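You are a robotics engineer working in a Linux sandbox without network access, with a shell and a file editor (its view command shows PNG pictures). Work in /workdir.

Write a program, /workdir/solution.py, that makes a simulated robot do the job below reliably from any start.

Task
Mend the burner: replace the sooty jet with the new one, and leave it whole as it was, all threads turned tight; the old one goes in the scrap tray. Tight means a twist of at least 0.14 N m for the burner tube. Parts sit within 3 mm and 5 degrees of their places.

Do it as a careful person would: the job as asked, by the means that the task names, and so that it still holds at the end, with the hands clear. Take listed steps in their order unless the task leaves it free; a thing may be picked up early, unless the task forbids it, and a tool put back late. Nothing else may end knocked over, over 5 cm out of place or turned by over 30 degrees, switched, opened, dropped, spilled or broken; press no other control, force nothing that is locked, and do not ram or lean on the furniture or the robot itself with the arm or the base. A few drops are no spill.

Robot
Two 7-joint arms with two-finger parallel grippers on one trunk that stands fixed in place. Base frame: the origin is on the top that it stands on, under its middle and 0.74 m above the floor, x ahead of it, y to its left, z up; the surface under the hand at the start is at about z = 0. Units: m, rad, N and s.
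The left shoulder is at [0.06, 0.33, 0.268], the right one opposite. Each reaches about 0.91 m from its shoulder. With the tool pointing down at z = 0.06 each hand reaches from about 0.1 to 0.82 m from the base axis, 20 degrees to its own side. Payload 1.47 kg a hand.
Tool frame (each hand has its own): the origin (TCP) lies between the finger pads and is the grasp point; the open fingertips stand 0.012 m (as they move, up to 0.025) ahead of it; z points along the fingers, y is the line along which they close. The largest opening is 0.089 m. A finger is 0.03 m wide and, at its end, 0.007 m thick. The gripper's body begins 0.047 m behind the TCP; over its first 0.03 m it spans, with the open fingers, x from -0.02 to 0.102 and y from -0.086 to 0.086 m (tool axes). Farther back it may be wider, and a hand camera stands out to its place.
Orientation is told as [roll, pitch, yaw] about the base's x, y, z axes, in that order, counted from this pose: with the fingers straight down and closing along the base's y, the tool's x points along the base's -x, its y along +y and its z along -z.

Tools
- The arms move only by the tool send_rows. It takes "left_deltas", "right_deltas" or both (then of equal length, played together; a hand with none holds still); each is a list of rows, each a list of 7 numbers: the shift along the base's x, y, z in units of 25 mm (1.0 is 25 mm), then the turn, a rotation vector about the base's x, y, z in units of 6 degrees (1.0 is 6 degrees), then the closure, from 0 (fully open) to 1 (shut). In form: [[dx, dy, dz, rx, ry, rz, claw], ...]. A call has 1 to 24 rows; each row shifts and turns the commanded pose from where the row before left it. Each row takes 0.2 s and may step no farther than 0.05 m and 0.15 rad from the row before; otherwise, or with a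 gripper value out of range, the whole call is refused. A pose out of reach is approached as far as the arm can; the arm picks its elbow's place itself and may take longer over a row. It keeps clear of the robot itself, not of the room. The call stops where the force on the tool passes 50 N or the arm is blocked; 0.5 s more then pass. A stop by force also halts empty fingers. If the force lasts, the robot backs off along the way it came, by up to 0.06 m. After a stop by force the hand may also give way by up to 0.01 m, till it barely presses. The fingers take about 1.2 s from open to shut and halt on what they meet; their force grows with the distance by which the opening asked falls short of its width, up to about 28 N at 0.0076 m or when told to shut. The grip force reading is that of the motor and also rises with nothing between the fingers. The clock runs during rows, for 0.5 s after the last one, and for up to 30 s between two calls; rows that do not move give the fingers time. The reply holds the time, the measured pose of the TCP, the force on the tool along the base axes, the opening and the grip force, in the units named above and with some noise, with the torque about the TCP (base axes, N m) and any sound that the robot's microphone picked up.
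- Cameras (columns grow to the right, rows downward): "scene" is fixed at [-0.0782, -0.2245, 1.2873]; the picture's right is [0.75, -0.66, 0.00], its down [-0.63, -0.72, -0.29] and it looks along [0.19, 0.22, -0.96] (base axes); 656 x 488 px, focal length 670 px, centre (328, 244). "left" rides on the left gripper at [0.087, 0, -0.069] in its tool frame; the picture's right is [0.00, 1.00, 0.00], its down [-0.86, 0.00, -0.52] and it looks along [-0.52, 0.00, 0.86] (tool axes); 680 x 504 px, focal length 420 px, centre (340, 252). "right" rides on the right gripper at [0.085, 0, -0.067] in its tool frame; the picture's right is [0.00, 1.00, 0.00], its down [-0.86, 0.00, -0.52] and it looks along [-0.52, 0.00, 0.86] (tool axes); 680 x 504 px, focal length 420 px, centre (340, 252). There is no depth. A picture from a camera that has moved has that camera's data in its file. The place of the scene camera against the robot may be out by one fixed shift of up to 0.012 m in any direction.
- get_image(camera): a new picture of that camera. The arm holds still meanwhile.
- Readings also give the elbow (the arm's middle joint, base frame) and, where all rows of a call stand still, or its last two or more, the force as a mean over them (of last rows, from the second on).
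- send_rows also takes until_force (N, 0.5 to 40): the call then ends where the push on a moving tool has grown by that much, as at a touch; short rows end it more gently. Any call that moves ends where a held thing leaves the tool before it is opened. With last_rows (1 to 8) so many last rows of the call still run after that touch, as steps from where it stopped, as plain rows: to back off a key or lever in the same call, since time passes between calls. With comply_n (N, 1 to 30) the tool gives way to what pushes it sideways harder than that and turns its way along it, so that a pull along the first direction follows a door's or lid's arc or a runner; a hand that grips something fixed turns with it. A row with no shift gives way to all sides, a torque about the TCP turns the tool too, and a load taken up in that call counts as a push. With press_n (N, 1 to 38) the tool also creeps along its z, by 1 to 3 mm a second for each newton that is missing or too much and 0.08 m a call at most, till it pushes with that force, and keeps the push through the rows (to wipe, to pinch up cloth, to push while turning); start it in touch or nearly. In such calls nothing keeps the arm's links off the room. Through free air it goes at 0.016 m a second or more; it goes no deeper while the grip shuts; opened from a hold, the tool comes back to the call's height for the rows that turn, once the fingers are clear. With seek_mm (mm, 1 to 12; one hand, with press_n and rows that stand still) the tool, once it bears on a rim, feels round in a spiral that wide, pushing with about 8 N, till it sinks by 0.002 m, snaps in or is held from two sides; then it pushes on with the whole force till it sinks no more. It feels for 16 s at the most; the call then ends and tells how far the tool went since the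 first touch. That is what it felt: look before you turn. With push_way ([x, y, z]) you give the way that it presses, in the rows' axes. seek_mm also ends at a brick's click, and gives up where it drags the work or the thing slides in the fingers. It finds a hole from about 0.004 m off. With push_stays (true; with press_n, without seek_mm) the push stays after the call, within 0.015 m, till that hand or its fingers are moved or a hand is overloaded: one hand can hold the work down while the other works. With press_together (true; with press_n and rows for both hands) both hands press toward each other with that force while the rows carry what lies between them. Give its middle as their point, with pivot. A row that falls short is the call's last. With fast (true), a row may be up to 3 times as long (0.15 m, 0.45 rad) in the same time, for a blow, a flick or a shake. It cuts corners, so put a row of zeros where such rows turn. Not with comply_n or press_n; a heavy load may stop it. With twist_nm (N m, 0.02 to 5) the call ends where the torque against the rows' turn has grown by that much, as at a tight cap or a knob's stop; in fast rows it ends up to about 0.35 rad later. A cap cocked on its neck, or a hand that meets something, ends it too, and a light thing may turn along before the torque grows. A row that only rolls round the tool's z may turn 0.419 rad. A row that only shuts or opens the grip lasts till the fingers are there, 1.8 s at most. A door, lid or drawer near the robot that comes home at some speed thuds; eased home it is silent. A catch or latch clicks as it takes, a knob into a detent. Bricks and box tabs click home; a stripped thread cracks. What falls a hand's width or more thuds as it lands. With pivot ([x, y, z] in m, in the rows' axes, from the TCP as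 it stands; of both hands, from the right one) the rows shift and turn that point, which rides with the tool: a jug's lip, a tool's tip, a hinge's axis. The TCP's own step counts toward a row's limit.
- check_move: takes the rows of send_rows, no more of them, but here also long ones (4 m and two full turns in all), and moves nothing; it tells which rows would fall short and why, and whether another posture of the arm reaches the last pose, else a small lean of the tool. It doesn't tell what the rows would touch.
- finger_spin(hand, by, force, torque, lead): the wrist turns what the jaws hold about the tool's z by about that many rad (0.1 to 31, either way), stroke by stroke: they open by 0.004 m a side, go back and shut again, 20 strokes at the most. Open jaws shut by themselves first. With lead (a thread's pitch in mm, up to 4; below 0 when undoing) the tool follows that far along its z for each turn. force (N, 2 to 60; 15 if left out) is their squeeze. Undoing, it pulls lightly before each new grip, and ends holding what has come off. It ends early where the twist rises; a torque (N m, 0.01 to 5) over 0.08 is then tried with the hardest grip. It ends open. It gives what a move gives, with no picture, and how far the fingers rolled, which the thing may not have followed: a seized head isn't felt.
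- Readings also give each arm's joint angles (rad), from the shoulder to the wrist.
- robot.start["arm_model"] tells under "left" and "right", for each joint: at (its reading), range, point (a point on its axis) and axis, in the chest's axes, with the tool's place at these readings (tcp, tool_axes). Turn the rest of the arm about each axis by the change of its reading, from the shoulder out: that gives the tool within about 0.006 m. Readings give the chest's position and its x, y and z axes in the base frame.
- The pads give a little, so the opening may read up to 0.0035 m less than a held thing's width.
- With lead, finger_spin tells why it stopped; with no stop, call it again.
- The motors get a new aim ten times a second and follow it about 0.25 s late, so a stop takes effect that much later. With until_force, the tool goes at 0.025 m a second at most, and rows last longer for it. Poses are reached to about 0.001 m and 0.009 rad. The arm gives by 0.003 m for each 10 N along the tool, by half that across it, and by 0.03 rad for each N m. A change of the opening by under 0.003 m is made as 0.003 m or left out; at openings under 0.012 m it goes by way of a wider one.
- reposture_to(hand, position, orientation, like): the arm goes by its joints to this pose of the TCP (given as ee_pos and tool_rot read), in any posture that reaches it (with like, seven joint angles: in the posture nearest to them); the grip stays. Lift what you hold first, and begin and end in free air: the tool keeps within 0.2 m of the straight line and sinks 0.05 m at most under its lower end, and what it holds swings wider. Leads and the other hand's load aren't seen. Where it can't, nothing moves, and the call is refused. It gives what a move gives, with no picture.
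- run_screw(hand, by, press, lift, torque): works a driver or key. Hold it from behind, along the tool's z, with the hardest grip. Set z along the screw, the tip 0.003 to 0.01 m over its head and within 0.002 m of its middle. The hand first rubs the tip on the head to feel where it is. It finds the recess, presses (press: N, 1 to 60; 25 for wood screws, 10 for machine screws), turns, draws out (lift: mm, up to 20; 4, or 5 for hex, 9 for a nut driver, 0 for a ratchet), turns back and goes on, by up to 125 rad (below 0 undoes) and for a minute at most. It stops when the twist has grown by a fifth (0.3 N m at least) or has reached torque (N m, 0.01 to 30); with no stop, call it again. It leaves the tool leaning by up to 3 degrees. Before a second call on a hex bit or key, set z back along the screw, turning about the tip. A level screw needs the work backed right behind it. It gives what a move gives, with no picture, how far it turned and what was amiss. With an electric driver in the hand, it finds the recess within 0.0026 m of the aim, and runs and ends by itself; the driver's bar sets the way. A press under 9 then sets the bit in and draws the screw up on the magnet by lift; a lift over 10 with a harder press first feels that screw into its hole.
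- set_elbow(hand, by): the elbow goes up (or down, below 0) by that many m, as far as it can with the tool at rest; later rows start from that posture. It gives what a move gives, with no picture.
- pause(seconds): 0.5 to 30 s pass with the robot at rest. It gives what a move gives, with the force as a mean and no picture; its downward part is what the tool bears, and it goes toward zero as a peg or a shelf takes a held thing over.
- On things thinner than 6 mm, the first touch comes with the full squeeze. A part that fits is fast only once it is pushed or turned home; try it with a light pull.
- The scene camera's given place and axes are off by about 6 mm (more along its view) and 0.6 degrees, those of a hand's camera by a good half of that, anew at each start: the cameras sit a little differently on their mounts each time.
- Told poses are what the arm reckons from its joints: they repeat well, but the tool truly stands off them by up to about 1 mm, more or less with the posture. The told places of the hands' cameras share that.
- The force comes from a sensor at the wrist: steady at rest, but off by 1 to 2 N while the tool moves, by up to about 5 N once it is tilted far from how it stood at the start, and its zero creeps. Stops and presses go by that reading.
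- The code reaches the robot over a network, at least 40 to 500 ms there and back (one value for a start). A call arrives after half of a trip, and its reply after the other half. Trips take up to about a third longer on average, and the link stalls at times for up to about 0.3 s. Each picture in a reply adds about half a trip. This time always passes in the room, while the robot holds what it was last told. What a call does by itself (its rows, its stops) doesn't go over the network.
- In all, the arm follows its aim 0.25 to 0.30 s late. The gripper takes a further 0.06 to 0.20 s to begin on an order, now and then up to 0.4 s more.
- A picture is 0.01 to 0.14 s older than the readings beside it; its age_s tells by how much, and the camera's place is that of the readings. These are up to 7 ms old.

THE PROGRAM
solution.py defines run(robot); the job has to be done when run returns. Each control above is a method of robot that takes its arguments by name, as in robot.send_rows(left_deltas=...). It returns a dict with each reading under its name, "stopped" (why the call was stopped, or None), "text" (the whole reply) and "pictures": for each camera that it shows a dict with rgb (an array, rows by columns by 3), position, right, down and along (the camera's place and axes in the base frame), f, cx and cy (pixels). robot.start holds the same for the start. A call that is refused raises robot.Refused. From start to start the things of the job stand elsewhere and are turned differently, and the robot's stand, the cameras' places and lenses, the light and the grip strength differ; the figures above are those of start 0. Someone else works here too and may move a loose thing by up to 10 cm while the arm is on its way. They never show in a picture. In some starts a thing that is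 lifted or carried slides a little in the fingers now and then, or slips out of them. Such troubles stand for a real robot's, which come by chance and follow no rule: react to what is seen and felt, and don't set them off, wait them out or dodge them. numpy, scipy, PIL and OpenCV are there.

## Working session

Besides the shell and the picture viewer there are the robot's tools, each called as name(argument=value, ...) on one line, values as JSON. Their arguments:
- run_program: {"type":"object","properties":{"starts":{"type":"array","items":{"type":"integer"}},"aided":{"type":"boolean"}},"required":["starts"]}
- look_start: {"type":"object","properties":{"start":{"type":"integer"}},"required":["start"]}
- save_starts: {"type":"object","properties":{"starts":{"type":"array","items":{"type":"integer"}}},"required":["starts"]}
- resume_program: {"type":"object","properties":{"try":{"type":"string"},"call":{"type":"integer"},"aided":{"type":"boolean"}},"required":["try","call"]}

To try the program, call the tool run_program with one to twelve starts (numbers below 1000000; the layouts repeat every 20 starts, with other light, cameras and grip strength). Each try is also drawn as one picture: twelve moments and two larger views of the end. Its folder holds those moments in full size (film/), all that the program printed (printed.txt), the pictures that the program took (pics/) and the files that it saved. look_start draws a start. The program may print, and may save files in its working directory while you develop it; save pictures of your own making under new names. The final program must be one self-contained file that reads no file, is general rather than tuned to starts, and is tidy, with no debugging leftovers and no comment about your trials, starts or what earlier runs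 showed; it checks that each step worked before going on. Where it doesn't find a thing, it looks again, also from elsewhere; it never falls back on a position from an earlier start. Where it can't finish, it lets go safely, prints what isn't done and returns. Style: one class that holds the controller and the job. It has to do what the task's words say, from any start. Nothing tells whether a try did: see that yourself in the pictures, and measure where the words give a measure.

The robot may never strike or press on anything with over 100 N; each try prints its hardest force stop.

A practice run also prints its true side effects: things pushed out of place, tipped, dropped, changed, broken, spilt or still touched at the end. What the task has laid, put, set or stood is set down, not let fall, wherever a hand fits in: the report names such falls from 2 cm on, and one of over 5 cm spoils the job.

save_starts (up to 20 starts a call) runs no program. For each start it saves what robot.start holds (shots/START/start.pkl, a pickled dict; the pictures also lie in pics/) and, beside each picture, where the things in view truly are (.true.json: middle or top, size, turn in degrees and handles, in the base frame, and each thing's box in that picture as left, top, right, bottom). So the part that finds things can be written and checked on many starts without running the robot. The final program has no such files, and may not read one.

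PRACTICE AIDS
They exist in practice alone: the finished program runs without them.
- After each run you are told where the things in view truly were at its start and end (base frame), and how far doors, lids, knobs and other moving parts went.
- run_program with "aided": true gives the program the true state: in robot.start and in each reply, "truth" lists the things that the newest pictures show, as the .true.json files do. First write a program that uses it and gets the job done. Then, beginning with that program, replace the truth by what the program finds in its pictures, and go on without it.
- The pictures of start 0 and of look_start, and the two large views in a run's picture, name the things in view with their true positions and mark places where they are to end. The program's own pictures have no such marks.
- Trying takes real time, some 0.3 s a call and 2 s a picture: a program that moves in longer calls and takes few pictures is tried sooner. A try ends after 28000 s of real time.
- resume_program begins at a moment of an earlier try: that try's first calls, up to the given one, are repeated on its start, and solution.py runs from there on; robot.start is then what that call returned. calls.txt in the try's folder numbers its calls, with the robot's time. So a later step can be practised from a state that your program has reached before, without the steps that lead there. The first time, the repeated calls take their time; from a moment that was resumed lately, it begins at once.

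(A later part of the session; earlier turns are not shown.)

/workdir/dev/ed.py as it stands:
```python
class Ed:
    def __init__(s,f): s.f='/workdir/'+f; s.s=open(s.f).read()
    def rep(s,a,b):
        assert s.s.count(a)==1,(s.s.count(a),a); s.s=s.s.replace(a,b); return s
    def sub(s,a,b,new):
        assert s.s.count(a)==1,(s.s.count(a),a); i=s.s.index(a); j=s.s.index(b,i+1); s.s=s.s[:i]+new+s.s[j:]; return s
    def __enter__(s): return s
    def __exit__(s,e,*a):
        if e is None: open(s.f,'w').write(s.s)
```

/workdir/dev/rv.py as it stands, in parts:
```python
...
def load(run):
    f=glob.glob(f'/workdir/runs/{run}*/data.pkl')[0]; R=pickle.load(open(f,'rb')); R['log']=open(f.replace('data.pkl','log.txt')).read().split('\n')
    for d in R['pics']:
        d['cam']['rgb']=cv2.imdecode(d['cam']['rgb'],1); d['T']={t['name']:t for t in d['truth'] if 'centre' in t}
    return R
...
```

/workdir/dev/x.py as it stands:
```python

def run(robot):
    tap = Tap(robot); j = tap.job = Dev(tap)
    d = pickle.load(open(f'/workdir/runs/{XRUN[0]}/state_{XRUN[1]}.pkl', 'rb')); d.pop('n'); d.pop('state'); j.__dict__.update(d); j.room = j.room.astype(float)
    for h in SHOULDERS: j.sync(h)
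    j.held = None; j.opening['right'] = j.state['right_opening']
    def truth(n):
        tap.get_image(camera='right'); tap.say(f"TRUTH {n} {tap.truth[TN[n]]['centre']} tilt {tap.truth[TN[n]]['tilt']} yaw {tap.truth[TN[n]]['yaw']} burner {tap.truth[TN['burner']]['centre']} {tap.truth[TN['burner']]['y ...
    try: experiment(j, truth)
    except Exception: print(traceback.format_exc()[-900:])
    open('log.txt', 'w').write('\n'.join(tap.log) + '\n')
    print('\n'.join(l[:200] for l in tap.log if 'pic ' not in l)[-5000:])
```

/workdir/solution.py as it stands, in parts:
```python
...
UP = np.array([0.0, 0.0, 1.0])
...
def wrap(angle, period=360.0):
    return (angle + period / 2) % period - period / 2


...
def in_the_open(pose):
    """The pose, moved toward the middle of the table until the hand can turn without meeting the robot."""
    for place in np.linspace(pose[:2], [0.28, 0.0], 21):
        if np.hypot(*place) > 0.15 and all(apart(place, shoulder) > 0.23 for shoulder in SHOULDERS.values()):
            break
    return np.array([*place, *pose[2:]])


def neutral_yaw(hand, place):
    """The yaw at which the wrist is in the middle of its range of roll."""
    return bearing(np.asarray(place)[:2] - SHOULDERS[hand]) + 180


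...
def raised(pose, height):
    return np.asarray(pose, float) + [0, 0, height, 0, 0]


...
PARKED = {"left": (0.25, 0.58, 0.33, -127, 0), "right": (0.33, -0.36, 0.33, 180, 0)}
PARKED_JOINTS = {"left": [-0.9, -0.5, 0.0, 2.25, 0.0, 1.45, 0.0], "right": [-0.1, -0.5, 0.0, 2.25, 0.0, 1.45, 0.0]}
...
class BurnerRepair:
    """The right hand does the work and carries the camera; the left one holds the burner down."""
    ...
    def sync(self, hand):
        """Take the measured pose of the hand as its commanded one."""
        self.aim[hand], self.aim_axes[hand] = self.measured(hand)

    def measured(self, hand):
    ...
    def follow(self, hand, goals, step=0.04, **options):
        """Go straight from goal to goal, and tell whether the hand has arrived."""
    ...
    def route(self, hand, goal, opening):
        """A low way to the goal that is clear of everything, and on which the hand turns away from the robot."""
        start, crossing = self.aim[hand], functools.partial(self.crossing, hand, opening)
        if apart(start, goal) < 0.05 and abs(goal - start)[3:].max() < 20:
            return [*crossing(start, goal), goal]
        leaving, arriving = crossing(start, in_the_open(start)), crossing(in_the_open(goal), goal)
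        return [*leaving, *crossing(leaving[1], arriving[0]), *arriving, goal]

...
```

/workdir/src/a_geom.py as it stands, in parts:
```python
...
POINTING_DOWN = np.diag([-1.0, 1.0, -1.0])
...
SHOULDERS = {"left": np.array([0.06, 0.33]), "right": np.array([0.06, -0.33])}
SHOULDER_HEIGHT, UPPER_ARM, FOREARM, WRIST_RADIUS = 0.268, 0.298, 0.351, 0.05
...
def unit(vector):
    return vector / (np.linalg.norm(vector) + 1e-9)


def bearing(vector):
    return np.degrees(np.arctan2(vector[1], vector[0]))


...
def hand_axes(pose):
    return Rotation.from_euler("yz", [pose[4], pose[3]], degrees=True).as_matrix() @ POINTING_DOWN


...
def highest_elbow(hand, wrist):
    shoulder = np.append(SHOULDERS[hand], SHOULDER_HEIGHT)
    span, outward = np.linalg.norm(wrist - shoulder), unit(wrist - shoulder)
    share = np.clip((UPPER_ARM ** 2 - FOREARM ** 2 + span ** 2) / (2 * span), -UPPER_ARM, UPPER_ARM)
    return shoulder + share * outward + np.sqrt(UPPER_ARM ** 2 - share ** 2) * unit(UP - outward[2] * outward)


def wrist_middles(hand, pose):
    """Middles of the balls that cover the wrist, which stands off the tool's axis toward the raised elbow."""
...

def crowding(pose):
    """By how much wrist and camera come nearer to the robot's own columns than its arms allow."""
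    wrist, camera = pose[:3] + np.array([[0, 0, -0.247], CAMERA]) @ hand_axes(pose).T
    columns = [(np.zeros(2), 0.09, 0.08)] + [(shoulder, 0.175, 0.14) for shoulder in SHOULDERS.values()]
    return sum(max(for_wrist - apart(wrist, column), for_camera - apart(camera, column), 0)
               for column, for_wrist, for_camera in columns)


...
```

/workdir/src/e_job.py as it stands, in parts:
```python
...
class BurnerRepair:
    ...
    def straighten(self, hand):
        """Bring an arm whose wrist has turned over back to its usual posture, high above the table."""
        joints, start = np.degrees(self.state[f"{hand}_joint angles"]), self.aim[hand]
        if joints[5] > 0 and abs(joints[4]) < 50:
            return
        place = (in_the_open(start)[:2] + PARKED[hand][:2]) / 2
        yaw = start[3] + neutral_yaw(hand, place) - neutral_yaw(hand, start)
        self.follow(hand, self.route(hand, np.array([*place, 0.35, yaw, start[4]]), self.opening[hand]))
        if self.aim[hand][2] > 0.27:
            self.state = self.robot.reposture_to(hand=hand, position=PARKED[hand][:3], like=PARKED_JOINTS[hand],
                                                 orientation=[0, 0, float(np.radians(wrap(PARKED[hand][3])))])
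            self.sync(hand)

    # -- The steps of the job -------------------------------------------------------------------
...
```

View /workdir/runs/075_start275/film.png

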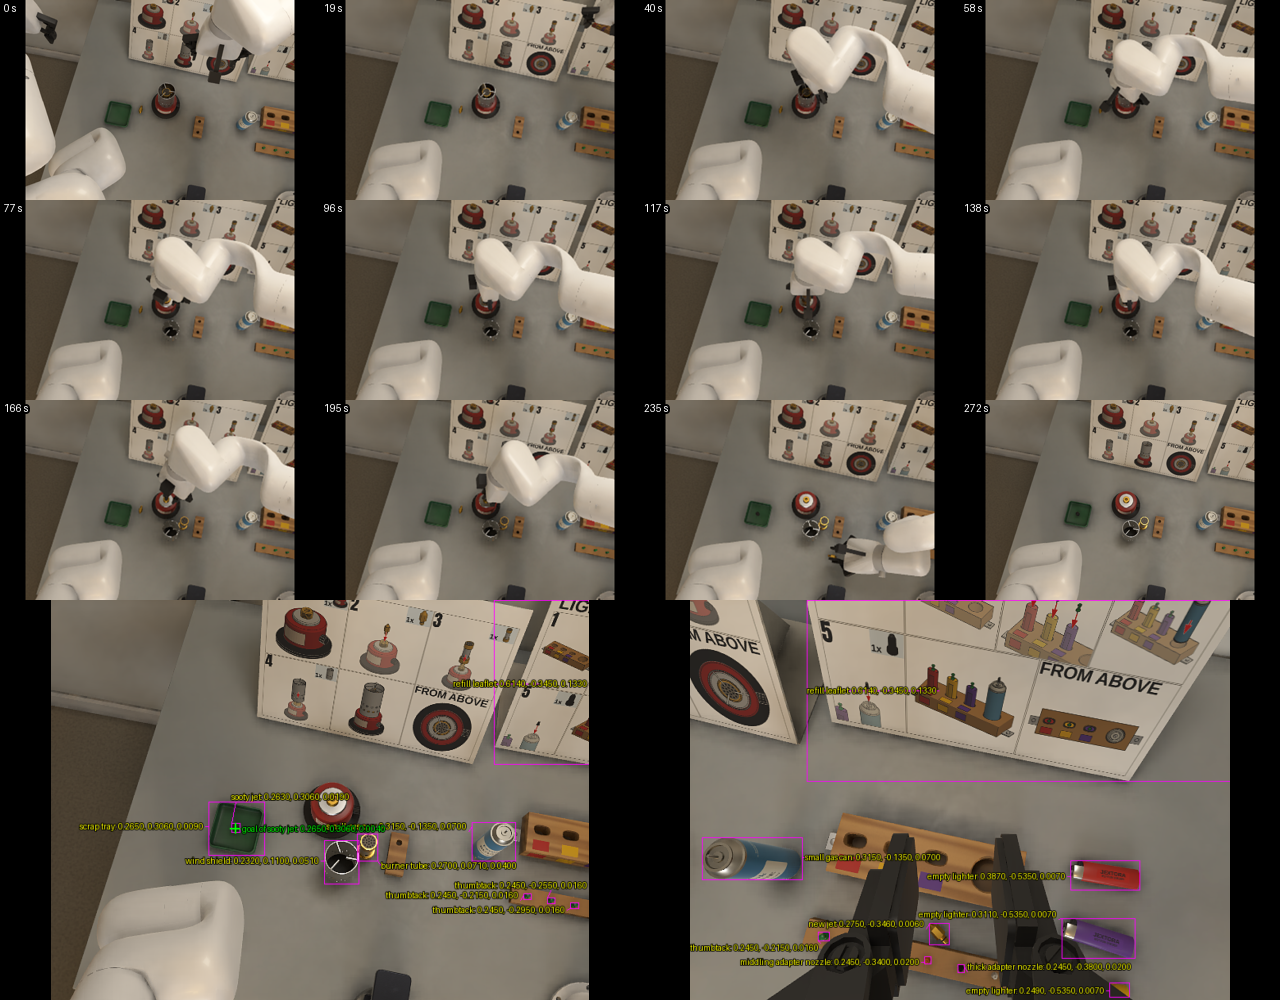

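```bash
cd /workdir; cat dev/xb.sh; cat src/[a-e]_*.py | grep -v 'self\.note(' > solution.py; cat >> solution.py <<'E'

def run(robot):
    np.set_printoptions(suppress=True, precision=1, linewidth=200)
    j = BurnerRepair(robot)
    def show(t): print(t, j.measured('right')[0]*[1e3,1e3,1e3,1,1], np.degrees(j.state['right_joint angles']), np.array(j.state['right_elbow'])*1e3, j.state['right_opening'])
    show('start'); j.opening['right'] = 0
    print([ (np.degrees(x['range']).round().tolist()) for x in robot.start['arm_model']['right']['joints']] if 'arm_model' in robot.start and 'joints' in robot.start['arm_model']['right'] else '')
    start = j.aim['right']
    j.follow('right', [raised(start, 0.1)]); show('up')
    place = (in_the_open(start)[:2] + PARKED['right'][:2]) / 2
    yaw = start[3] + neutral_yaw('right', place) - neutral_yaw('right', start)
    print(j.follow('right', j.route('right', np.array([*place, 0.35, yaw, start[4]]), 0))); show('high'); print(j.state['text'][-300:])
    for pos in [(0.33,-0.36,0.33), (0.4,-0.2,0.4), (0.45,-0.33,0.45), tuple(j.aim['right'][:3])]:
        for y in (180, -120, -60, 120):
            try:
                j.state = robot.reposture_to(hand='right', position=list(map(float,pos)), like=PARKED_JOINTS['right'], orientation=[0,0,float(np.radians(y))]); j.sync('right'); show(f'OK {pos} {y}'); return
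            except robot.Refused as e: print(pos, y, e)
E
```

```text
#!/bin/bash
cd /workdir; cat src/[a-e]_*.py dev/hook.py dev/x.py - > solution.py; python -c "import ast;ast.parse(open('solution.py').read())"
```

resume_program(try="075_start275", call=163)

```text
start 275: the program ran to its end; ended at 243 s after 18 calls; force stops 0; side effects: bn jet is still touched; picture: runs/076_start275/film.png
truly, at the start (base frame, m): wind shield middle [0.335, 0.145, 0.109], turned -90.0 degrees; new jet middle [0.299, 0.231, 0.006], turned -76.0 degrees; burner tube middle [0.335, 0.145, 0.104], turned -90.0 degrees; scrap tray top [0.265, 0.305, 0.004], turned -90.0 degrees; burner leaflet middle [0.579, 0.108, 0.133], turned -92.0 degrees; bench burner middle [0.335, 0.145, 0.038], turned -90.0 degrees; small gas can middle [0.315, -0.135, 0.07], turned -90.0 degrees; scrap tray middle [0.265, 0.305, 0.009], turned -90.0 degrees; thumbtack middle [0.245, -0.215, 0.016], turned -90.0 degrees; thumbtack middle [0.245, -0.255, 0.016], turned -90.0 degrees
truly, at the end (base frame, m): wind shield middle [0.232, 0.11, 0.051], turned -90.0 degrees; new jet middle [0.256, -0.167, 0.327], turned -175.0 degrees; burner tube middle [0.27, 0.071, 0.04], turned 99.0 degrees; sooty jet middle [0.263, 0.306, 0.019], turned -91.0 degrees; scrap tray top [0.265, 0.306, 0.004], turned -90.0 degrees; small gas can middle [0.315, -0.135, 0.07], turned -90.0 degrees; thumbtack middle [0.245, -0.215, 0.016], turned -90.0 degrees; thumbtack middle [0.245, -0.255, 0.016], turned -90.0 degrees; thumbtack middle [0.245, -0.295, 0.016], turned -90.0 degrees; scrap tray middle [0.265, 0.306, 0.009], turned -90.0 degrees
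start [168.1   8.4  29.5 270.2  45.3] [ -31.9   46.2   72.1  156.8 -170.6   17.5  104.3] [ 275.2 -404.8  459.1] 0.0136

up [168.4   8.4 128.8 270.1  45. ] [ -59.1   35.1  104.3  158.3 -145.     0.4   93.1] [ 185.  -439.1  515. ] 0.0136
True
high [ 248.9 -176.   349.8  237.    45.2] [-156.1   50.4  168.9  142.2 -155.   -55.   128.6] [-111.9 -418.1  494. ] 0.0136
6
right_grip_force: 28.0
right_joint angles: [-2.724, 0.88, 2.948, 2.482, -2.705, -0.96, 2.244]
right_elbow: [-0.1119, -0.4181, 0.494]
right joints allow a turn about the tool's z of: [1.047, -5.76]
chest position: [-0.0003, 0.0, 0.268]
chest axes: [[1.0, 0.0, 0.0], [0.0, 1.0, 0.0], [0.0, 0.0, 1.0]]
(0.33, -0.36, 0.33) 180 it found no way there; nothing moved
(0.33, -0.36, 0.33) -120 it found no way there; nothing moved
(0.33, -0.36, 0.33) -60 it found no way there; nothing moved
(0.33, -0.36, 0.33) 120 it found no way there; nothing moved
(0.4, -0.2, 0.4) 180 it found no way there; nothing moved
(0.4, -0.2, 0.4) -120 it found no way there; nothing moved
(0.4, -0.2, 0.4) -60 it found no way there; nothing moved
(0.4, -0.2, 0.4) 120 it found no way there; nothing moved
(0.45, -0.33, 0.45) 180 it found no way there; nothing moved
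(0.45, -0.33, 0.45) -120 it found no way there; nothing moved
(0.45, -0.33, 0.45) -60 it found no way there; nothing moved
(0.45, -0.33, 0.45) 120 it found no way there; nothing moved
(np.float64(0.24905), np.float64(-0.17579999999999998), np.float64(0.35)) 180 it found no way there; nothing moved
(np.float64(0.24905), np.float64(-0.17579999999999998), np.float64(0.35)) -120 it found no way there; nothing moved
(np.float64(0.24905), np.float64(-0.17579999999999998), np.float64(0.35)) -60 it found no way there; nothing moved
(np.float64(0.24905), np.float64(-0.17579999999999998), np.float64(0.35)) 120 it found no way there; nothing moved
```

```bash
cd /workdir; cat > dev/sing.py <<'E'
import glob,re,numpy as np,sys
exec(open('src/a_geom.py').read())
rows=[]
for f in sorted(glob.glob('runs/0[67]*/log.txt')):
    for l in open(f):
        m=re.search(r'^ *([\d.]+) r n.*p=\[(.*?)\] r=\[(.*?)\].*q=\[(.*?)\] el=(\d+)',l)
        if not m: continue
        p,r,q=(np.array(x.split(),float) for x in m.groups()[1:4])
        ax=Rotation.from_euler('xyz',r,degrees=True).as_matrix()@POINTING_DOWN
        pose=np.array([*p/1000,bearing(ax[:,1])-90,np.degrees(np.arctan2(ax[2,0],-ax[2,2]))])
        rows.append((f[5:17],float(m[1]),pose,q,int(m[5])))
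import pickle; pickle.dump(rows,open('dev/states.pkl','wb'))
print(len(rows))
def bend(pose):
    along=hand_axes(pose)[:,2]; w=wrist_middles('right',pose)[1]; e=highest_elbow('right',w); f=unit(w-e)
    # signed: positive if the tool is bent inward (toward the shoulder) from the forearm
    s=np.append(SHOULDERS['right'],SHOULDER_HEIGHT); n=unit(np.cross(e-s,w-e)); inward=np.cross(n,f)
    return np.degrees(np.arctan2(along@inward,along@f)), np.degrees(np.arcsin(along@n))
seen={}
for run,t,pose,q,el in rows:
    if (abs(q[4])>95 or q[5]<0) and t-seen.get(run,-99)>40:
        print(run,t,np.round(pose*[1e3,1e3,1e3,1,1]).astype(int),q.astype(int),el,np.round(bend(pose)))
    if (abs(q[4])>95 or q[5]<0): seen[run]=t
E
python dev/sing.py; python - <<'E'
import pickle,numpy as np
s=pickle.load(open('/workdir/shots/0/start.pkl','rb')) if __import__('os').path.exists('/workdir/shots/0/start.pkl') else None
m=s['arm_model']['right']; print(m.keys() if isinstance(m,dict) else type(m)); print(m)
E
```

```text
18392
064_start166 239.4 [132 104 118 -68  45] [  66   -4   10  150  100   26 -128] 564 [ 4. 25.]
064_start171 210.9 [ 183  113   68 -129   45] [  65    8   11  144 -125   23  145] 551 [ -6. -16.]
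064_start177 492.1 [ 332 -101   66 -179   45] [   7   -9   45  162 -101   28  147] 563 [  1. -33.]
064_start178 248.6 [ 285  268   67 -132   45] [110  43 -37 120  17 -14  23] 454 [  4. -14.]
065_start0/l 283.2 [329 200  68 -91  45] [ 11  42  47 130 -11 -15 -37] 462 [ 2. 18.]
065_start103 237.5 [ 322 -105   30 -181   30] [-42 -29  91 166 -43  -8  98] 523 [  7. -21.]
065_start164 255.2 [ 172   74   67 -120   46] [ -75   -3  151  150 -147   19  161] 559 [-9. -7.]
065_start172 297.3 [ 231  125   67 -151   45] [151  45 -74 147 -27  -8  92] 464 [  4. -32.]
065_start173 390.5 [ 235  121  104 -255  -45] [ 67   6  -4 140  96  28  51] 554 [ 6. 28.]
066_start182 303.4 [ 311  -70   30 -180   45] [-86  -6 147 156 -98  35 155] 554 [  1. -38.]
066_start183 268.4 [310 190  67 -90  45] [  8  42  53 134   4 -16 -51] 465 [ 1. 18.]
066_start186 266.4 [133 104 118 -68  45] [  67   -4    9  150  100   25 -128] 564 [ 3. 25.]
066_start187 243.2 [170  12  68 -90  45] [  42  -10   29  163  137   25 -150] 565 [-10.  10.]
066_start189 266.5 [ 305  284   70 -121   45] [ 85  39 -14 117  11 -19   6] 466 [10. -3.]
066_start191 210.6 [ 184  113   68 -129   45] [  54    8   22  144 -125   24  144] 551 [ -6. -16.]
071_start201 234.1 [ 339  -47   68 -144   30] [-49 -13  90 164 -33 -17  42] 553 [12.  0.]
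071_start203 228.3 [328 189  68 -90  45] [  8  42  46 131 -22 -14 -29] 463 [ 2. 20.]
071_start204 250.8 [ 181   82   69 -119   45] [ 40  28  50 160  41 -56 -24] 512 [-8. -5.]
071_start206 55.8 [ 73 144  51 -60  30] [ 19  31  52 143 -55  -1  -1] 504 [10. 15.]
071_start206 256.9 [155 124 143 -94  36] [-38   9 104 152 -52  -6  31] 560 [6. 3.]
071_start207 250.8 [173  21  68 -91  45] [103  27 -53 169 -46 -63  15] 515 [-10.   9.]
071_start209 287.0 [ 306  281   68 -120   45] [ 87  39 -20 118  -4 -19  20] 465 [13. -3.]
071_start210 345.9 [400  -2  67 -91  45] [-42  45  73 148  12  -2 -84] 464 [ 8. 35.]
072_start220 132.7 [ 318  189   37 -152   45] [  65   29    3  119 -102   28  133] 498 [  3. -27.]
072_start222 474.7 [ 296  330   79 -120   45] [ 91  45 -33 100 -59 -13  80] 443 [ 7. -5.]
072_start224 352.9 [ 215   21   67 -150   45] [-10 -50  90 165 -43 -17 106] 457 [ -1. -30.]
072_start226 304.1 [ 70 147  67 -68  45] [ 13  44  71 154  19 -28 -68] 468 [-6. 16.]
072_start226 480.4 [ 177  106  105 -119   45] [  47    1   26  144 -136   13  145] 561 [-6. -5.]
072_start231 226.6 [ 180  112   67 -129   45] [  56    8   21  144 -124   25  143] 551 [ -6. -17.]
072_start233 528.1 [231 297  78 -90  45] [  73   34    5  105  108    7 -119] 484 [4. 9.]
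073_start241 359.4 [ 346  -54   69 -144   30] [ 21   2  36 163  40 -17 -22] 559 [17. -2.]
073_start247 289.8 [145  23  64 -60  45] [  41   -4   22  160   97   38 -145] 564 [ 4. 36.]
073_start247 534.7 [173   0  29 -60  45] [ -52  -15  107  158  100   54 -153] 547 [ 4. 40.]
073_start247 587.4 [ 234  -42   28 -116   15] [-67   3 122 168 -10  -2   1] 562 [11.  1.]
073_start249 342.6 [ 480  -39   67 -181   45] [-111  -18  149  133  -99   21  137] 532 [  2. -28.]
073_start250 308.7 [ 414  -42   67 -233   45] [ 50  55  18  85 125 -79 -33] 394 [ 68. -41.]
073_start251 394.8 [ 181  112   68 -129   45] [-43 -27 135 156  27 -30  22] 512 [ -6. -16.]
073_start252 62.4 [240  36  51 -90  30] [  -1   23   49  136 -147   -9   99] 524 [ 5. 12.]
073_start252 431.4 [ 179   94   77 -119   45] [  37    4   37  147 -142   18  151] 557 [-8. -5.]
073_start252 648.1 [ 220   80   67 -109   45] [  12   10   53  144 -174   15  164] 551 [-3. -2.]
073_start257 482.6 [ 302  186   68 -150   45] [-51 -46 123 132   6  -7  54] 452 [  5. -26.]
074_start260 255.7 [329 189  67 -90  45] [ 10  42  43 129 -34 -14 -17] 462 [ 2. 20.]
074_start261 237.9 [ 345  -55   68 -143   30] [-49  -5  98 166   9 -16   5] 559 [18. -5.]
074_start262 817.3 [270 305 105 -90  45] [ 36  39  33 115 -19  -9 -14] 467 [ 7. 12.]
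074_start262 893.0 [271 306 104 -90  45] [ -83  -36  152  105   99   23 -100] 479 [ 8. 12.]
074_start263 251.1 [310 190  68 -91  45] [ 13  39  42 133 -24 -18 -23] 472 [ 0. 18.]
074_start266 72.8 [ 74 144  51 -60  30] [ 30  23  59 145  38  -3 -77] 527 [11. 16.]
074_start266 278.7 [149 117 150 -89  38] [-39  12 102 152 -64  -8  35] 557 [5. 6.]
074_start267 265.0 [ 290  -60   29 -180   45] [ 22   8  45 157 -96  46 154] 553 [  6. -41.]
074_start269 227.8 [ 304  281   68 -120   45] [ 78  38  -5 117  23 -20  -9] 467 [13. -3.]
074_start271 214.9 [ 182  112   67 -129   45] [  62    8   14  144 -125   24  145] 551 [ -6. -16.]
dict_keys(['at', 'range', 'point', 'axis', 'slides', 'tcp', 'tool_axes'])
{'at': [0.62169, -0.16371, 0.07348, 2.07153, 0.01449, 1.23203, -2.45219], 'range': [[-3.05433, 3.05433], [-2.02458, 2.05949], [-3.05433, 3.05433], [-0.05236, 3.15905], [-3.05433, 3.05433], [-1.65806, 3.10669], [-3.05433, 3.05433]], 'point': [[0.06, -0.33, 0.0], [0.06, -0.33, 0.0], [0.0212, -0.3578, 0.2891], [0.0609, -0.3246, 0.2977], [0.3293, -0.1018, 0.2574], [0.3293, -0.1018, 0.2574], [0.388, -0.0532, 0.1605]], 'axis': [[0.0, 0.0, 1.0], [-0.5825, 0.8129, 0.0], [-0.1325, -0.0949, 0.9866], [-0.6398, 0.7685, -0.012], [0.7277, 0.6007, -0.331], [-0.6362, 0.7716, 0.0016], [0.0, 0.0021, -1.0]], 'slides': [False, False, False, False, False, False, False], 'tcp': [0.388, -0.0529, 0.0107], 'tool_axes': [[-1.0, 0.0, 0.0], [0.0, 1.0, 0.0021], [0.0, 0.0021, -1.0]]}
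```

```bash
cd /workdir; cat > dev/x275.py <<'E'

def run(robot):
    np.set_printoptions(suppress=True, precision=1, linewidth=200)
    j = BurnerRepair(robot)
    def show(t): print(t, j.measured('right')[0]*[1e3,1e3,1e3,1,1], np.degrees(j.state['right_joint angles']).round(), np.array(j.state['right_elbow'])*1e3, j.state['time_s'])
    j.opening['right'] = 0
    start = j.aim['right']
    j.follow('right', [raised(start, 0.1)])
    place = (in_the_open(start)[:2] + PARKED['right'][:2]) / 2
    yaw = start[3] + neutral_yaw('right', place) - neutral_yaw('right', start)
    j.follow('right', j.route('right', np.array([*place, 0.35, yaw, start[4]]), 0)); show('high')
    def rp(tag, pos, ori, like):
        try:
            j.state = robot.reposture_to(hand='right', position=list(map(float,pos)), orientation=list(map(float,ori)), **({} if like is None else {'like': list(map(float,like))})); j.sync('right'); show('OK '+tag); return True
        except robot.Refused as e: print(tag, e)
    def unflipped():
        q = np.array(j.state['right_joint angles']); q[4] = wrap(q[4]+np.pi, 2*np.pi); q[5] *= -1; q[6] = wrap(q[6]+np.pi, 2*np.pi); return q
    EXP(j, rp, show, unflipped)
def EXP(j, rp, show, unflipped):
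    P = PARKED['right'][:3]
    if rp('same place, unflipped', j.state['right_ee_pos'], j.state['right_tool_rot'], unflipped()): pass
    elif rp('parked, unflipped', P, [0,0,np.pi], unflipped()): pass
    rp('parked', P, [0,0,np.pi], PARKED_JOINTS['right'])
    print(j.follow('right', [j.aim['right']*[1,1,1,1,0]])); show('upright')
    rp('parked', P, [0,0,np.pi], PARKED_JOINTS['right'])
E
cat src/[a-e]_*.py dev/x275.py | grep -v 'self\.note(' > solution.py
```

```text
(no output)
```

resume_program(try="075_start275", call=163)

```text
start 275: the program ran to its end; ended at 244 s after 7 calls; force stops 0; side effects: bn jet is still touched; picture: runs/077_start275/film.png
truly, at the start (base frame, m): wind shield middle [0.335, 0.145, 0.109], turned -90.0 degrees; new jet middle [0.299, 0.231, 0.006], turned -76.0 degrees; burner tube middle [0.335, 0.145, 0.104], turned -90.0 degrees; scrap tray top [0.265, 0.305, 0.004], turned -90.0 degrees; burner leaflet middle [0.579, 0.108, 0.133], turned -92.0 degrees; bench burner middle [0.335, 0.145, 0.038], turned -90.0 degrees; small gas can middle [0.315, -0.135, 0.07], turned -90.0 degrees; scrap tray middle [0.265, 0.305, 0.009], turned -90.0 degrees; thumbtack middle [0.245, -0.215, 0.016], turned -90.0 degrees; thumbtack middle [0.245, -0.255, 0.016], turned -90.0 degrees
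truly, at the end (base frame, m): wind shield middle [0.232, 0.11, 0.051], turned -90.0 degrees; new jet middle [0.25, -0.178, 0.324], turned 56.0 degrees; burner tube middle [0.27, 0.071, 0.04], turned 99.0 degrees; sooty jet middle [0.263, 0.306, 0.019], turned -91.0 degrees; scrap tray top [0.265, 0.306, 0.004], turned -90.0 degrees; small gas can middle [0.315, -0.135, 0.07], turned -90.0 degrees; thumbtack middle [0.245, -0.215, 0.016], turned -90.0 degrees; thumbtack middle [0.245, -0.255, 0.016], turned -90.0 degrees; thumbtack middle [0.245, -0.295, 0.016], turned -90.0 degrees; middling adapter nozzle middle [0.245, -0.34, 0.02], turned -90.0 degrees; thick adapter nozzle middle [0.245, -0.38, 0.02], turned -90.0 degrees; scrap tray middle [0.265, 0.306, 0.009], turned -90.0 degrees
high [ 249.3 -175.4  349.7  237.    45. ] [-157.   50.  169.  142. -155.  -55.  128.] [-111.9 -415.1  496. ] 242.1
same place, unflipped it found no way there; nothing moved
parked, unflipped it found no way there; nothing moved
parked it found no way there; nothing moved
False
upright [ 250.8 -176.8  350.7  237.5   15.3] [-141.   27.  175.  121. -175.  -72.  156.] [  -5.9 -389.   551.9] 243.4
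parked it found no way there; nothing moved
```

```bash
cd /workdir; for f in runs/0[5-7]*/log.txt; do grep -B1 -h "'like'" $f | sed -E "s/ +/ /g; s/\{'hand.*\} p=/REPOSTURE p=/; s/F=\[[^]]*\] Tz=[^ ]* //" | cut -c1-150 | sed "s|^|${f:5:12} |"; done | head -60; grep -l "found no way" runs/*/printed.txt
```

```text
051_start142  211.3 r n13 p=[ 272.6 -105.8 349.5] r=[ -0.1 -23.9 118.2] op=28.5 q=[-105 46 149 134 0 78 113] el=504 
051_start142  215.2 r n0 REPOSTURE p=[ 329.4 -359.7 329.9] r=[ 0.1 0.1 -180. ] op=28.5 q=[ -7 -41 1 135 0 86 -7] el=524 
053_start144  325.1 r n10 p=[335. -88.8 350. ] r=[ 0. 39.7 140. ] op=30.0 q=[ 16 -28 39 125 -23 79 97] el=546 
053_start144  328.1 r n0 REPOSTURE p=[ 330.1 -360.1 329.8] r=[ -0.2 0.1 179.9] op=30.0 q=[ -7 -41 0 135 0 86 -6] el=524 
054_start147  370.1 r n9 p=[ 331.3 -108.5 350.5] r=[ 0. -0.1 129.4] op=0.0 q=[-26 34 101 94 147 -93 -54] el=517 
054_start147  374.9 r n0 REPOSTURE p=[ 330. -360.6 330.2] r=[ -0.1 0. 179.9] op=0.0 q=[ -7 -41 0 135 0 86 -7] el=524 
054_start147 --
054_start147  482.6 r n8 p=[ 331.6 -108.7 350.3] r=[ 0.2 -0.5 98.4] op=46.4 q=[-40 -51 48 118 36 99 83] el=481 
054_start147  485.4 r n0 REPOSTURE p=[ 330. -360.4 330.1] r=[ -0.1 0.1 179.9] op=46.4 q=[ -7 -41 0 135 0 86 -7] el=524 
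055_start163  253.4 r n12 p=[ 315. -100.8 350.6] r=[ 0. 45.4 157.5] op=14.0 q=[ 33 -39 28 139 -29 70 88] el=524 
055_start163  256.1 r n0 REPOSTURE p=[ 329.9 -360.7 329.6] r=[ -0.1 -0.1 179.9] op=14.0 q=[ -7 -41 0 135 0 86 -7] el=524 
055_start172  63.0 r n10 p=[ 273.8 -157.5 349.3] r=[ -0.2 29.8 -178.3] op=88.9 q=[ 57 -59 1 149 -24 74 59] el=464 
055_start172  65.5 r n0 REPOSTURE p=[ 330.4 -360.1 330.3] r=[ 0. 0. -179.9] op=88.9 q=[ -7 -41 0 135 0 86 -7] el=524 
055_start172 --
055_start172  254.3 r n11 p=[297.8 -71.4 350.4] r=[-0.1 -0.6 96.7] op=28.1 q=[-22 -43 45 119 30 93 100] el=508 
055_start172  257.6 r n0 REPOSTURE p=[ 330.2 -360.4 329.7] r=[ -0.2 -0.1 -179.8] op=28.1 q=[ -6 -41 0 135 0 86 -7] el=525 
064_start166  229.9 r n12 p=[299.6 -67.3 350.4] r=[ -0.2 -12. 95.7] op=27.9 q=[-23 -47 41 124 40 93 95] el=498 
064_start166  232.7 r n0 REPOSTURE p=[ 329.8 -359.9 329.8] r=[ 0. 0.2 179.9] op=27.9 q=[ -7 -41 1 135 0 86 -7] el=524 
064_start169  55.4 r n9 p=[ 266. -157.6 349.8] r=[ -0.3 29.7 -179.2] op=88.8 q=[ 58 -59 2 149 -24 76 61] el=462 
064_start169  57.6 r n0 REPOSTURE p=[ 330.5 -360. 329.8] r=[ -0.2 0.1 179.8] op=88.8 q=[ -7 -41 0 135 0 86 -6] el=524 
064_start173  454.6 r n9 p=[ 271.5 -110.1 349.9] r=[ 0.2 -43.3 -26. ] op=28.2 q=[ 54 -38 18 138 -32 83 -81] el=530 
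064_start173  456.8 r n0 REPOSTURE p=[ 330. -360.2 330.1] r=[ -0.1 0.1 179.8] op=28.2 q=[ -7 -41 0 135 0 86 -6] el=524 
065_start103  318.0 r n12 p=[324.6 -90.3 349.1] r=[ 0.2 44.9 159.4] op=12.4 q=[ 83 -32 -10 135 -50 85 104] el=544 
065_start103  321.1 r n0 REPOSTURE p=[ 330.3 -360. 330. ] r=[ 0.1 -0.1 179.9] op=12.0 q=[ -7 -41 0 135 0 86 -6] el=525 
065_start162  220.4 r n13 p=[ 272.4 -104.2 349.1] r=[ 0.2 -24.4 117.9] op=28.5 q=[-99 48 145 134 -3 78 116] el=495 
065_start162  224.8 r n0 REPOSTURE p=[ 329.8 -360.7 329.9] r=[ -0.1 -0.1 -180. ] op=28.5 q=[ -7 -41 0 135 0 86 -7] el=524 
066_start186  256.8 r n12 p=[299.7 -67.8 350.1] r=[ 0.2 -12.4 95.9] op=27.9 q=[ -9 -39 34 125 33 86 102] el=523 
066_start186  259.9 r n0 REPOSTURE p=[ 330.4 -360.1 330. ] r=[ -0.2 -0.1 -179.8] op=27.9 q=[ -6 -41 0 135 0 86 -7] el=525 
066_start187  400.6 r n8 p=[ 329.1 -109. 349.6] r=[ 0.3 -0.4 103.4] op=46.4 q=[-39 -50 48 118 36 99 79] el=482 
066_start187  403.1 r n0 REPOSTURE p=[ 330.2 -360.1 330. ] r=[ 0. 0. 179.8] op=46.4 q=[ -7 -41 0 135 0 86 -6] el=524 
066_start189  58.8 r n9 p=[ 265.6 -158.2 351. ] r=[ -0.2 30.2 -179.4] op=88.9 q=[ 59 -60 1 149 -25 76 62] el=461 
066_start189  61.0 r n0 REPOSTURE p=[ 330.2 -359.8 330.7] r=[ -0.1 -0.1 -179.9] op=88.9 q=[ -7 -41 0 135 0 86 -7] el=525 
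066_start190  368.1 r n9 p=[ 381.7 -212.7 350.2] r=[ -0.4 45.4 134.8] op=27.5 q=[ 50 -33 0 137 -46 83 103] el=543 
066_start190  371.1 r n0 REPOSTURE p=[ 330.2 -359.5 330. ] r=[ 0.2 0.1 179.8] op=27.5 q=[ -7 -41 0 135 0 86 -6] el=524 
066_start190 --
066_start190  392.9 r n8 p=[ 340.6 -144.3 350. ] r=[ -0.1 -45. 99.3] op=13.5 q=[-134 41 149 139 26 70 94] el=517 
066_start190  397.5 r n0 REPOSTURE p=[ 329.8 -360. 329.9] r=[ -0.2 0.2 179.9] op=13.5 q=[ -7 -41 0 135 0 86 -7] el=524 
066_start190 --
066_start190  572.6 r n9 p=[ 351. -193. 349.2] r=[ 0. 45.9 -78.9] op=27.5 q=[ -21 -30 10 132 47 97 -116] el=548 
066_start190  575.6 r n0 REPOSTURE p=[ 330.1 -360.1 329.9] r=[ -0.1 0. 180. ] op=27.5 q=[ -7 -41 0 135 0 86 -7] el=524 
066_start193  570.4 r n10 p=[ 302.1 -193. 349.6] r=[ 0.1 44.5 -55.4] op=28.1 q=[ 59 -42 -44 131 16 90 -101] el=512 
066_start193  573.2 r n0 REPOSTURE p=[ 330.2 -360.2 329.9] r=[ -0.1 0.1 180. ] op=28.1 q=[ -7 -41 0 135 0 86 -6] el=524 
071_start206  59.8 r n12 p=[ 226.6 -126.6 349.1] r=[ -0.2 30.1 -97.6] op=88.8 q=[-85 81 151 150 -29 78 -2] el=357 
071_start206  65.3 r n0 REPOSTURE p=[ 330.2 -360.1 330.2] r=[ 0.1 -0.1 -180. ] op=88.8 q=[ -8 -41 1 135 1 86 -7] el=524 
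071_start210  227.8 r n8 p=[ 353.7 -224.9 350.1] r=[ -0.1 44.6 119.3] op=28.1 q=[ 34 -30 13 132 -36 91 110] el=548 
071_start210  231.0 r n0 REPOSTURE p=[ 330.1 -360.4 330.1] r=[ 0. -0.1 179.9] op=28.1 q=[ -7 -41 0 135 0 86 -6] el=525 
072_start229  270.1 r n16 p=[ 287.8 -117.9 349.6] r=[ -0.1 -45.3 95.3] op=0.0 q=[ 15 -47 -3 147 44 77 89] el=505 
072_start229  272.9 r n0 REPOSTURE p=[ 330.1 -360. 329.9] r=[ 0.1 0. -180. ] op=0.0 q=[ -7 -41 0 135 0 86 -7] el=524 
072_start231  232.5 r n11 p=[ 257.3 -125.1 350.5] r=[ -0.2 45.1 -157.3] op=28.0 q=[ 71 -73 -2 161 -38 63 56] el=403 
072_start231  235.7 r n0 REPOSTURE p=[ 330.1 -359.9 330. ] r=[ 0.2 0. -179.8] op=28.0 q=[ -7 -41 0 135 0 86 -6] el=524 
072_start231 --
072_start231  533.0 r n7 p=[ 305.3 -161. 349.5] r=[ 0.1 0. -42.5] op=46.4 q=[-65 63 139 124 -38 107 -57] el=438 
072_start231  537.1 r n0 REPOSTURE p=[ 329.7 -359.9 329.9] r=[ -0.1 -0.1 -179.9] op=46.4 q=[ -7 -41 0 135 0 86 -7] el=524 
073_start241  68.4 r n7 p=[ 331.4 -206.7 348.8] r=[ -0.5 29.5 -171. ] op=88.8 q=[ 46 -61 -9 151 -24 65 37] el=455 
073_start241  70.6 r n0 REPOSTURE p=[ 330.4 -359.3 330.7] r=[ 0.1 0.1 179.9] op=88.8 q=[ -7 -41 0 135 0 86 -6] el=524 
073_start243  688.5 r n14 p=[355. -18.2 350.6] r=[ 0.3 -30.2 -20.7] op=45.1 q=[ 27 -19 30 120 -21 70 -98] el=560 
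073_start243  691.3 r n0 REPOSTURE p=[ 330.2 -359.7 329.6] r=[ 0. 0.1 179.8] op=45.1 q=[ -7 -41 1 135 0 86 -6] el=524 
073_start247  313.2 r n11 p=[ 303.2 -151.7 350.2] r=[ 0.1 -45.3 94.9] op=45.5 q=[-28 -47 18 142 56 101 70] el=503 
073_start247  315.7 r n0 REPOSTURE p=[ 330.8 -360.1 330.2] r=[ -0.2 0.1 180. ] op=45.5 q=[ -7 -41 0 135 0 86 -7] el=524 
073_start250  264.3 r n8 p=[ 354. -224.5 350.1] r=[ -0.6 45. 120.1] op=28.1 q=[ 22 -33 23 134 -32 86 105] el=541 
runs/075_start275/printed.txt
runs/076_start275/printed.txt
runs/077_start275/printed.txt
```

```bash
cd /workdir; python - <<'E'
s=open('dev/x275.py').read()
s=s[:s.index('def EXP')]+'''
import pickle
def fk(hand, q):
    m = pickle.load(open('/workdir/shots/0/start.pkl','rb'))['arm_model'][hand]
    place, axes = np.array(m['tcp']), np.array(m['tool_axes']).T
    for at, point, axis, angle in list(zip(m['at'], m['point'], m['axis'], q))[::-1]:
        turn = Rotation.from_rotvec(np.array(axis) * (angle - at)).as_matrix()
        place, axes = point + turn @ (place - point), turn @ axes
    return place + SHOULDER_HEIGHT * UP, Rotation.from_matrix(axes @ POINTING_DOWN).as_euler('xyz')
def EXP(j, rp, show, unflipped):
    q0 = np.array(j.state['right_joint angles']); q1 = np.radians([-7,-41,0,135,0,86,-7])
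    print(fk('right', q0), j.state['right_ee_pos'], j.state['right_tool_rot'])
    for s in (0.25, 0.5, 0.75, 1):
        q = q0 + s * (q1 - q0); p, o = fk('right', q); print(p*1000, np.degrees(o))
        rp(f'step {s}', p, o, q)
'''
open('dev/x275.py','w').write(s)
E
cat src/[a-e]_*.py dev/x275.py | grep -v 'self\.note(' > solution.py
```

```text
(no output)
```

resume_program(try="075_start275", call=163)

```text
start 275: the program ran to its end; ended at 249 s after 6 calls; force stops 0; side effects: bn jet is still touched; picture: runs/078_start275/film.png
truly, at the start (base frame, m): wind shield middle [0.335, 0.145, 0.109], turned -90.0 degrees; new jet middle [0.299, 0.231, 0.006], turned -76.0 degrees; burner tube middle [0.335, 0.145, 0.104], turned -90.0 degrees; scrap tray top [0.265, 0.305, 0.004], turned -90.0 degrees; burner leaflet middle [0.579, 0.108, 0.133], turned -92.0 degrees; bench burner middle [0.335, 0.145, 0.038], turned -90.0 degrees; small gas can middle [0.315, -0.135, 0.07], turned -90.0 degrees; scrap tray middle [0.265, 0.305, 0.009], turned -90.0 degrees; thumbtack middle [0.245, -0.215, 0.016], turned -90.0 degrees; thumbtack middle [0.245, -0.255, 0.016], turned -90.0 degrees
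truly, at the end (base frame, m): wind shield middle [0.232, 0.11, 0.051], turned -90.0 degrees; new jet middle [0.32, -0.363, 0.306], turned 0.0 degrees; burner tube middle [0.27, 0.071, 0.04], turned 99.0 degrees; sooty jet middle [0.263, 0.306, 0.019], turned -91.0 degrees; scrap tray top [0.265, 0.306, 0.004], turned -90.0 degrees; thick adapter nozzle middle [0.245, -0.38, 0.02], turned -90.0 degrees; middling adapter nozzle middle [0.245, -0.34, 0.02], turned -90.0 degrees; thumbtack middle [0.245, -0.295, 0.016], turned -90.0 degrees; thumbtack middle [0.245, -0.255, 0.016], turned -90.0 degrees; small gas can middle [0.315, -0.135, 0.07], turned -90.0 degrees; thumbtack middle [0.245, -0.215, 0.016], turned -90.0 degrees; empty lighter middle [0.311, -0.535, 0.007], turned -5.0 degrees; empty lighter middle [0.387, -0.535, 0.007], turned 3.0 degrees; refill leaflet middle [0.614, -0.345, 0.133], turned -90.0 degrees; empty lighter middle [0.249, -0.535, 0.007], turned 6.0 degrees; scrap tray middle [0.265, 0.306, 0.009], turned -90.0 degrees
high [ 249.  -175.3  349.9  236.9   45. ] [-157.   50.  169.  142. -155.  -55.  128.] [-111.9 -415.1  495. ] 242.1
(array([ 0.2, -0.2,  0.3]), array([ 0. ,  0.8, -2.1])) [0.249, -0.1753, 0.3499] [0.002, 0.785, -2.147]
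[ 455.8 -121.9  322.9] [ -25.5   57.8 -162.2]
OK step 0.25 [ 456.3 -121.9  322.7  219.8   60.5] [-119.   28.  127.  141. -115.  -20.   93.] [  44.1 -444.   542.9] 243.9
[ 567.2 -289.2  160.4] [  20.5   33.2 -161.5]
OK step 0.5 [ 567.3 -289.5  160.4  186.6   35.2] [-78.   3.  80. 139. -76.  14.  60.] [ 115.1 -340.   559.9] 245.9
[ 483.6 -451.3  251.8] [ 41.4  12.9 179.3]
OK step 0.75 [ 483.7 -451.7  252.4  168.4   16.8] [-45. -18.  43. 137. -38.  51.  26.] [  45.9 -265.   558.1] 247.7
[ 328.4 -363.   330.2] [  0.  -0. 180.]
OK step 1 [ 328.5 -362.4  330.4  179.9    0. ] [ -7. -41.   0. 135.   0.  86.  -7.] [ -92.1 -311.   523.9] 249.4
```

```bash
cd /workdir; grep -n -E "get_image" runs/075_start281/calls.txt | sed -n '22,40p' | awk '{printf "%s %s; ", $1,$2}'; echo; ls runs/075_start281/pics/*.png | sort -V | sed -n '22,42p' | xargs -n1 basename | tr '\n' ' '; python - <<'E'
import cv2,glob,re,numpy as np
fs=sorted(glob.glob('/workdir/runs/075_start281/pics/*_right.png'),key=lambda f:int(re.findall(r'(\d+)_right',f)[0]))
ims=[cv2.putText(cv2.imread(f),f.split('/')[-1],(5,25),0,.8,(0,255,255),2) for f in fs[22:31]]
cv2.imwrite('/workdir/pics/x.png',cv2.resize(np.vstack([np.hstack(ims[i:i+3]) for i in (0,3,6)]),None,fx=.65,fy=.65))
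E
```

```text
115:115 201.0; 129:129 221.7; 132:132 224.7; 134:134 227.4; 136:136 229.8; 138:138 232.1; 140:140 235.0; 142:142 237.5; 144:144 240.2; 146:146 242.7; 148:148 245.3; 151:151 255.1; 156:156 264.1; 161:161 270.7; 165:165 276.0; 168:168 279.0; 171:171 283.2; 174:174 291.0; 176:176 294.4; 
106_right.png 125_right.png 136_right.png 141_right.png 157_right.png 160_right.png 162_right.png 165_right.png 167_right.png 169_right.png 171_right.png 173_right.png 176_right.png 178_right.png 181_right.png 187_right.png 193_right.png 197_right.png 200_right.png 203_right.png 207_right.png 
```

View /workdir/pics/x.png

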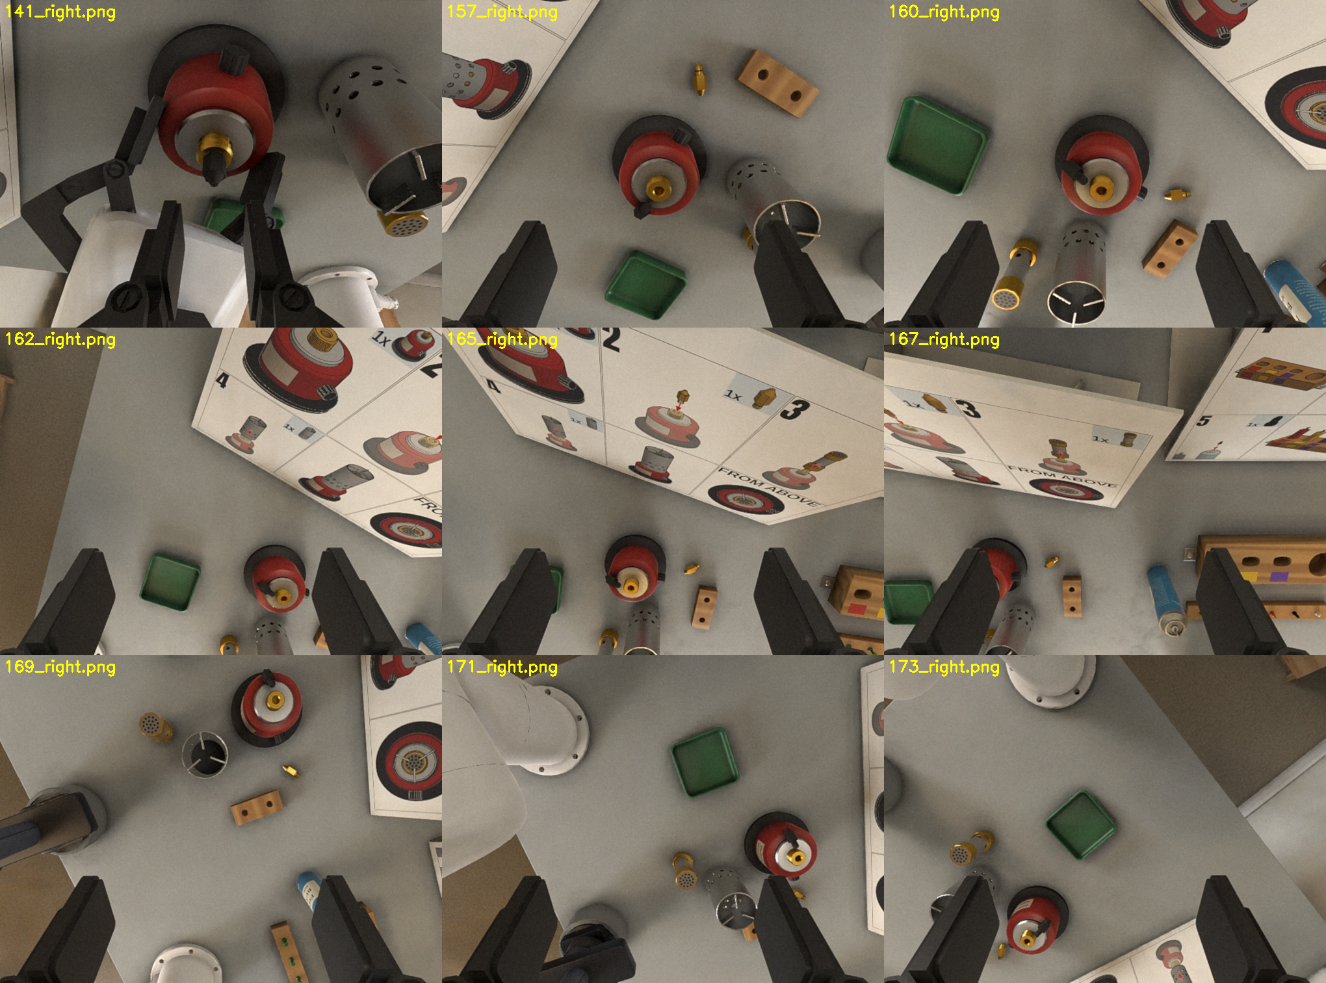

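```bash
cd /workdir; python - <<'E'
import sys; sys.path.insert(0,'dev')
from ed import Ed
with Ed('src/a_geom.py') as e:
    e.rep('''def crowding(pose):''','''def tool_pose(model, joints):
    """The position and orientation of the tool at these joint angles, by the arm's model."""
    place, axes = np.array(model["tcp"]), np.array(model["tool_axes"]).T
    for at, point, axis, angle in reversed(list(zip(model["at"], model["point"], model["axis"], joints))):
        turn = Rotation.from_rotvec(np.array(axis) * (angle - at)).as_matrix()
        place, axes = point + turn @ (place - point), turn @ axes
    return place + SHOULDER_HEIGHT * UP, Rotation.from_matrix(axes @ POINTING_DOWN).as_euler("xyz")


def swing(model, start, goal):
    """Postures between two sets of joint angles, the elbow unbent so far that the tool stays high and near."""
    for lift in np.arange(0, 2, 0.2):
        postures = [start + share * (goal - start) - lift * np.sin(np.pi * share) * np.eye(7)[3]
                    for share in np.linspace(0, 1, 7)[1:-1]]
        places = np.array([tool_pose(model, joints)[0] for joints in postures])
        if places[:, 2].min() > 0.36 and places[:, 0].max() < 0.6:
            break
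    return postures


def crowding(pose):''')
with Ed('src/e_job.py') as e:
    e.rep('''        if self.aim[hand][2] > 0.27:
            self.state = self.robot.reposture_to(hand=hand, position=PARKED[hand][:3], like=PARKED_JOINTS[hand],
                                                 orientation=[0, 0, float(np.radians(wrap(PARKED[hand][3])))])
            self.sync(hand)
''','''        parked = PARKED[hand][:3], [0, 0, np.radians(wrap(PARKED[hand][3]))], np.array(PARKED_JOINTS[hand])
        if self.aim[hand][2] > 0.27 and not self.reposture(hand, *parked):
            model = self.robot.start["arm_model"][hand]
            for joints in swing(model, np.array(self.state[f"{hand}_joint angles"]), parked[2]):
                self.reposture(hand, *tool_pose(model, joints), joints)
            self.reposture(hand, *parked)

    def reposture(self, hand, position, orientation, joints):
        """Go by the joints to a pose, in the posture nearest to these angles; False if the arm finds no way."""
        try:
            self.state = self.robot.reposture_to(hand=hand, position=[*map(float, position)],
                                                 orientation=[*map(float, orientation)], like=[*map(float, joints)])
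        except self.robot.Refused:
            return False
        self.sync(hand)
        return True
''')
E
cat > dev/x275.py <<'E'

import pickle
def run(robot):
    np.set_printoptions(suppress=True, precision=1, linewidth=200)
    if 'arm_model' not in robot.start: robot.start['arm_model'] = pickle.load(open('/workdir/shots/0/start.pkl','rb'))['arm_model']
    j = BurnerRepair(robot)
    def show(t): print(t, j.measured('right')[0]*[1e3,1e3,1e3,1,1], np.degrees(j.state['right_joint angles']).round(), np.array(j.state['right_elbow'])*1e3, j.state['time_s'])
    j.opening['right'] = 0
    j.follow('right', [raised(j.aim['right'], 0.1)])
    old = j.reposture
    def rp(*a):
        r = old(*a); show(r); return r
    j.reposture = rp
    j.straighten('right')
E
cat src/[a-e]_*.py dev/x275.py | grep -v 'self\.note(' > solution.py; python - <<'E'
import pickle,glob,numpy as np
for f in sorted(glob.glob('/workdir/shots/*/start.pkl'))[:4]:
    s=pickle.load(open(f,'rb')); print([ (k,s[k]) for k in s if 'chest' in k])
E
```

```text
[('chest position', [-0.0001, -0.0001, 0.268]), ('chest axes', [[1.0, 0.0004, 0.0], [-0.0004, 1.0, 0.0], [0.0, 0.0, 1.0]])]
[('chest position', [-0.0001, 0.0002, 0.2679]), ('chest axes', [[1.0, 0.0004, 0.0], [-0.0004, 1.0, 0.0], [0.0, 0.0, 1.0]])]
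[('chest position', [-0.0001, -0.0, 0.2678]), ('chest axes', [[1.0, 0.0004, 0.0], [-0.0004, 1.0, 0.0], [0.0, 0.0, 1.0]])]
[('chest position', [-0.0, 0.0, 0.268]), ('chest axes', [[1.0, 0.0, 0.0], [0.0, 1.0, 0.0], [0.0, 0.0, 1.0]])]
```

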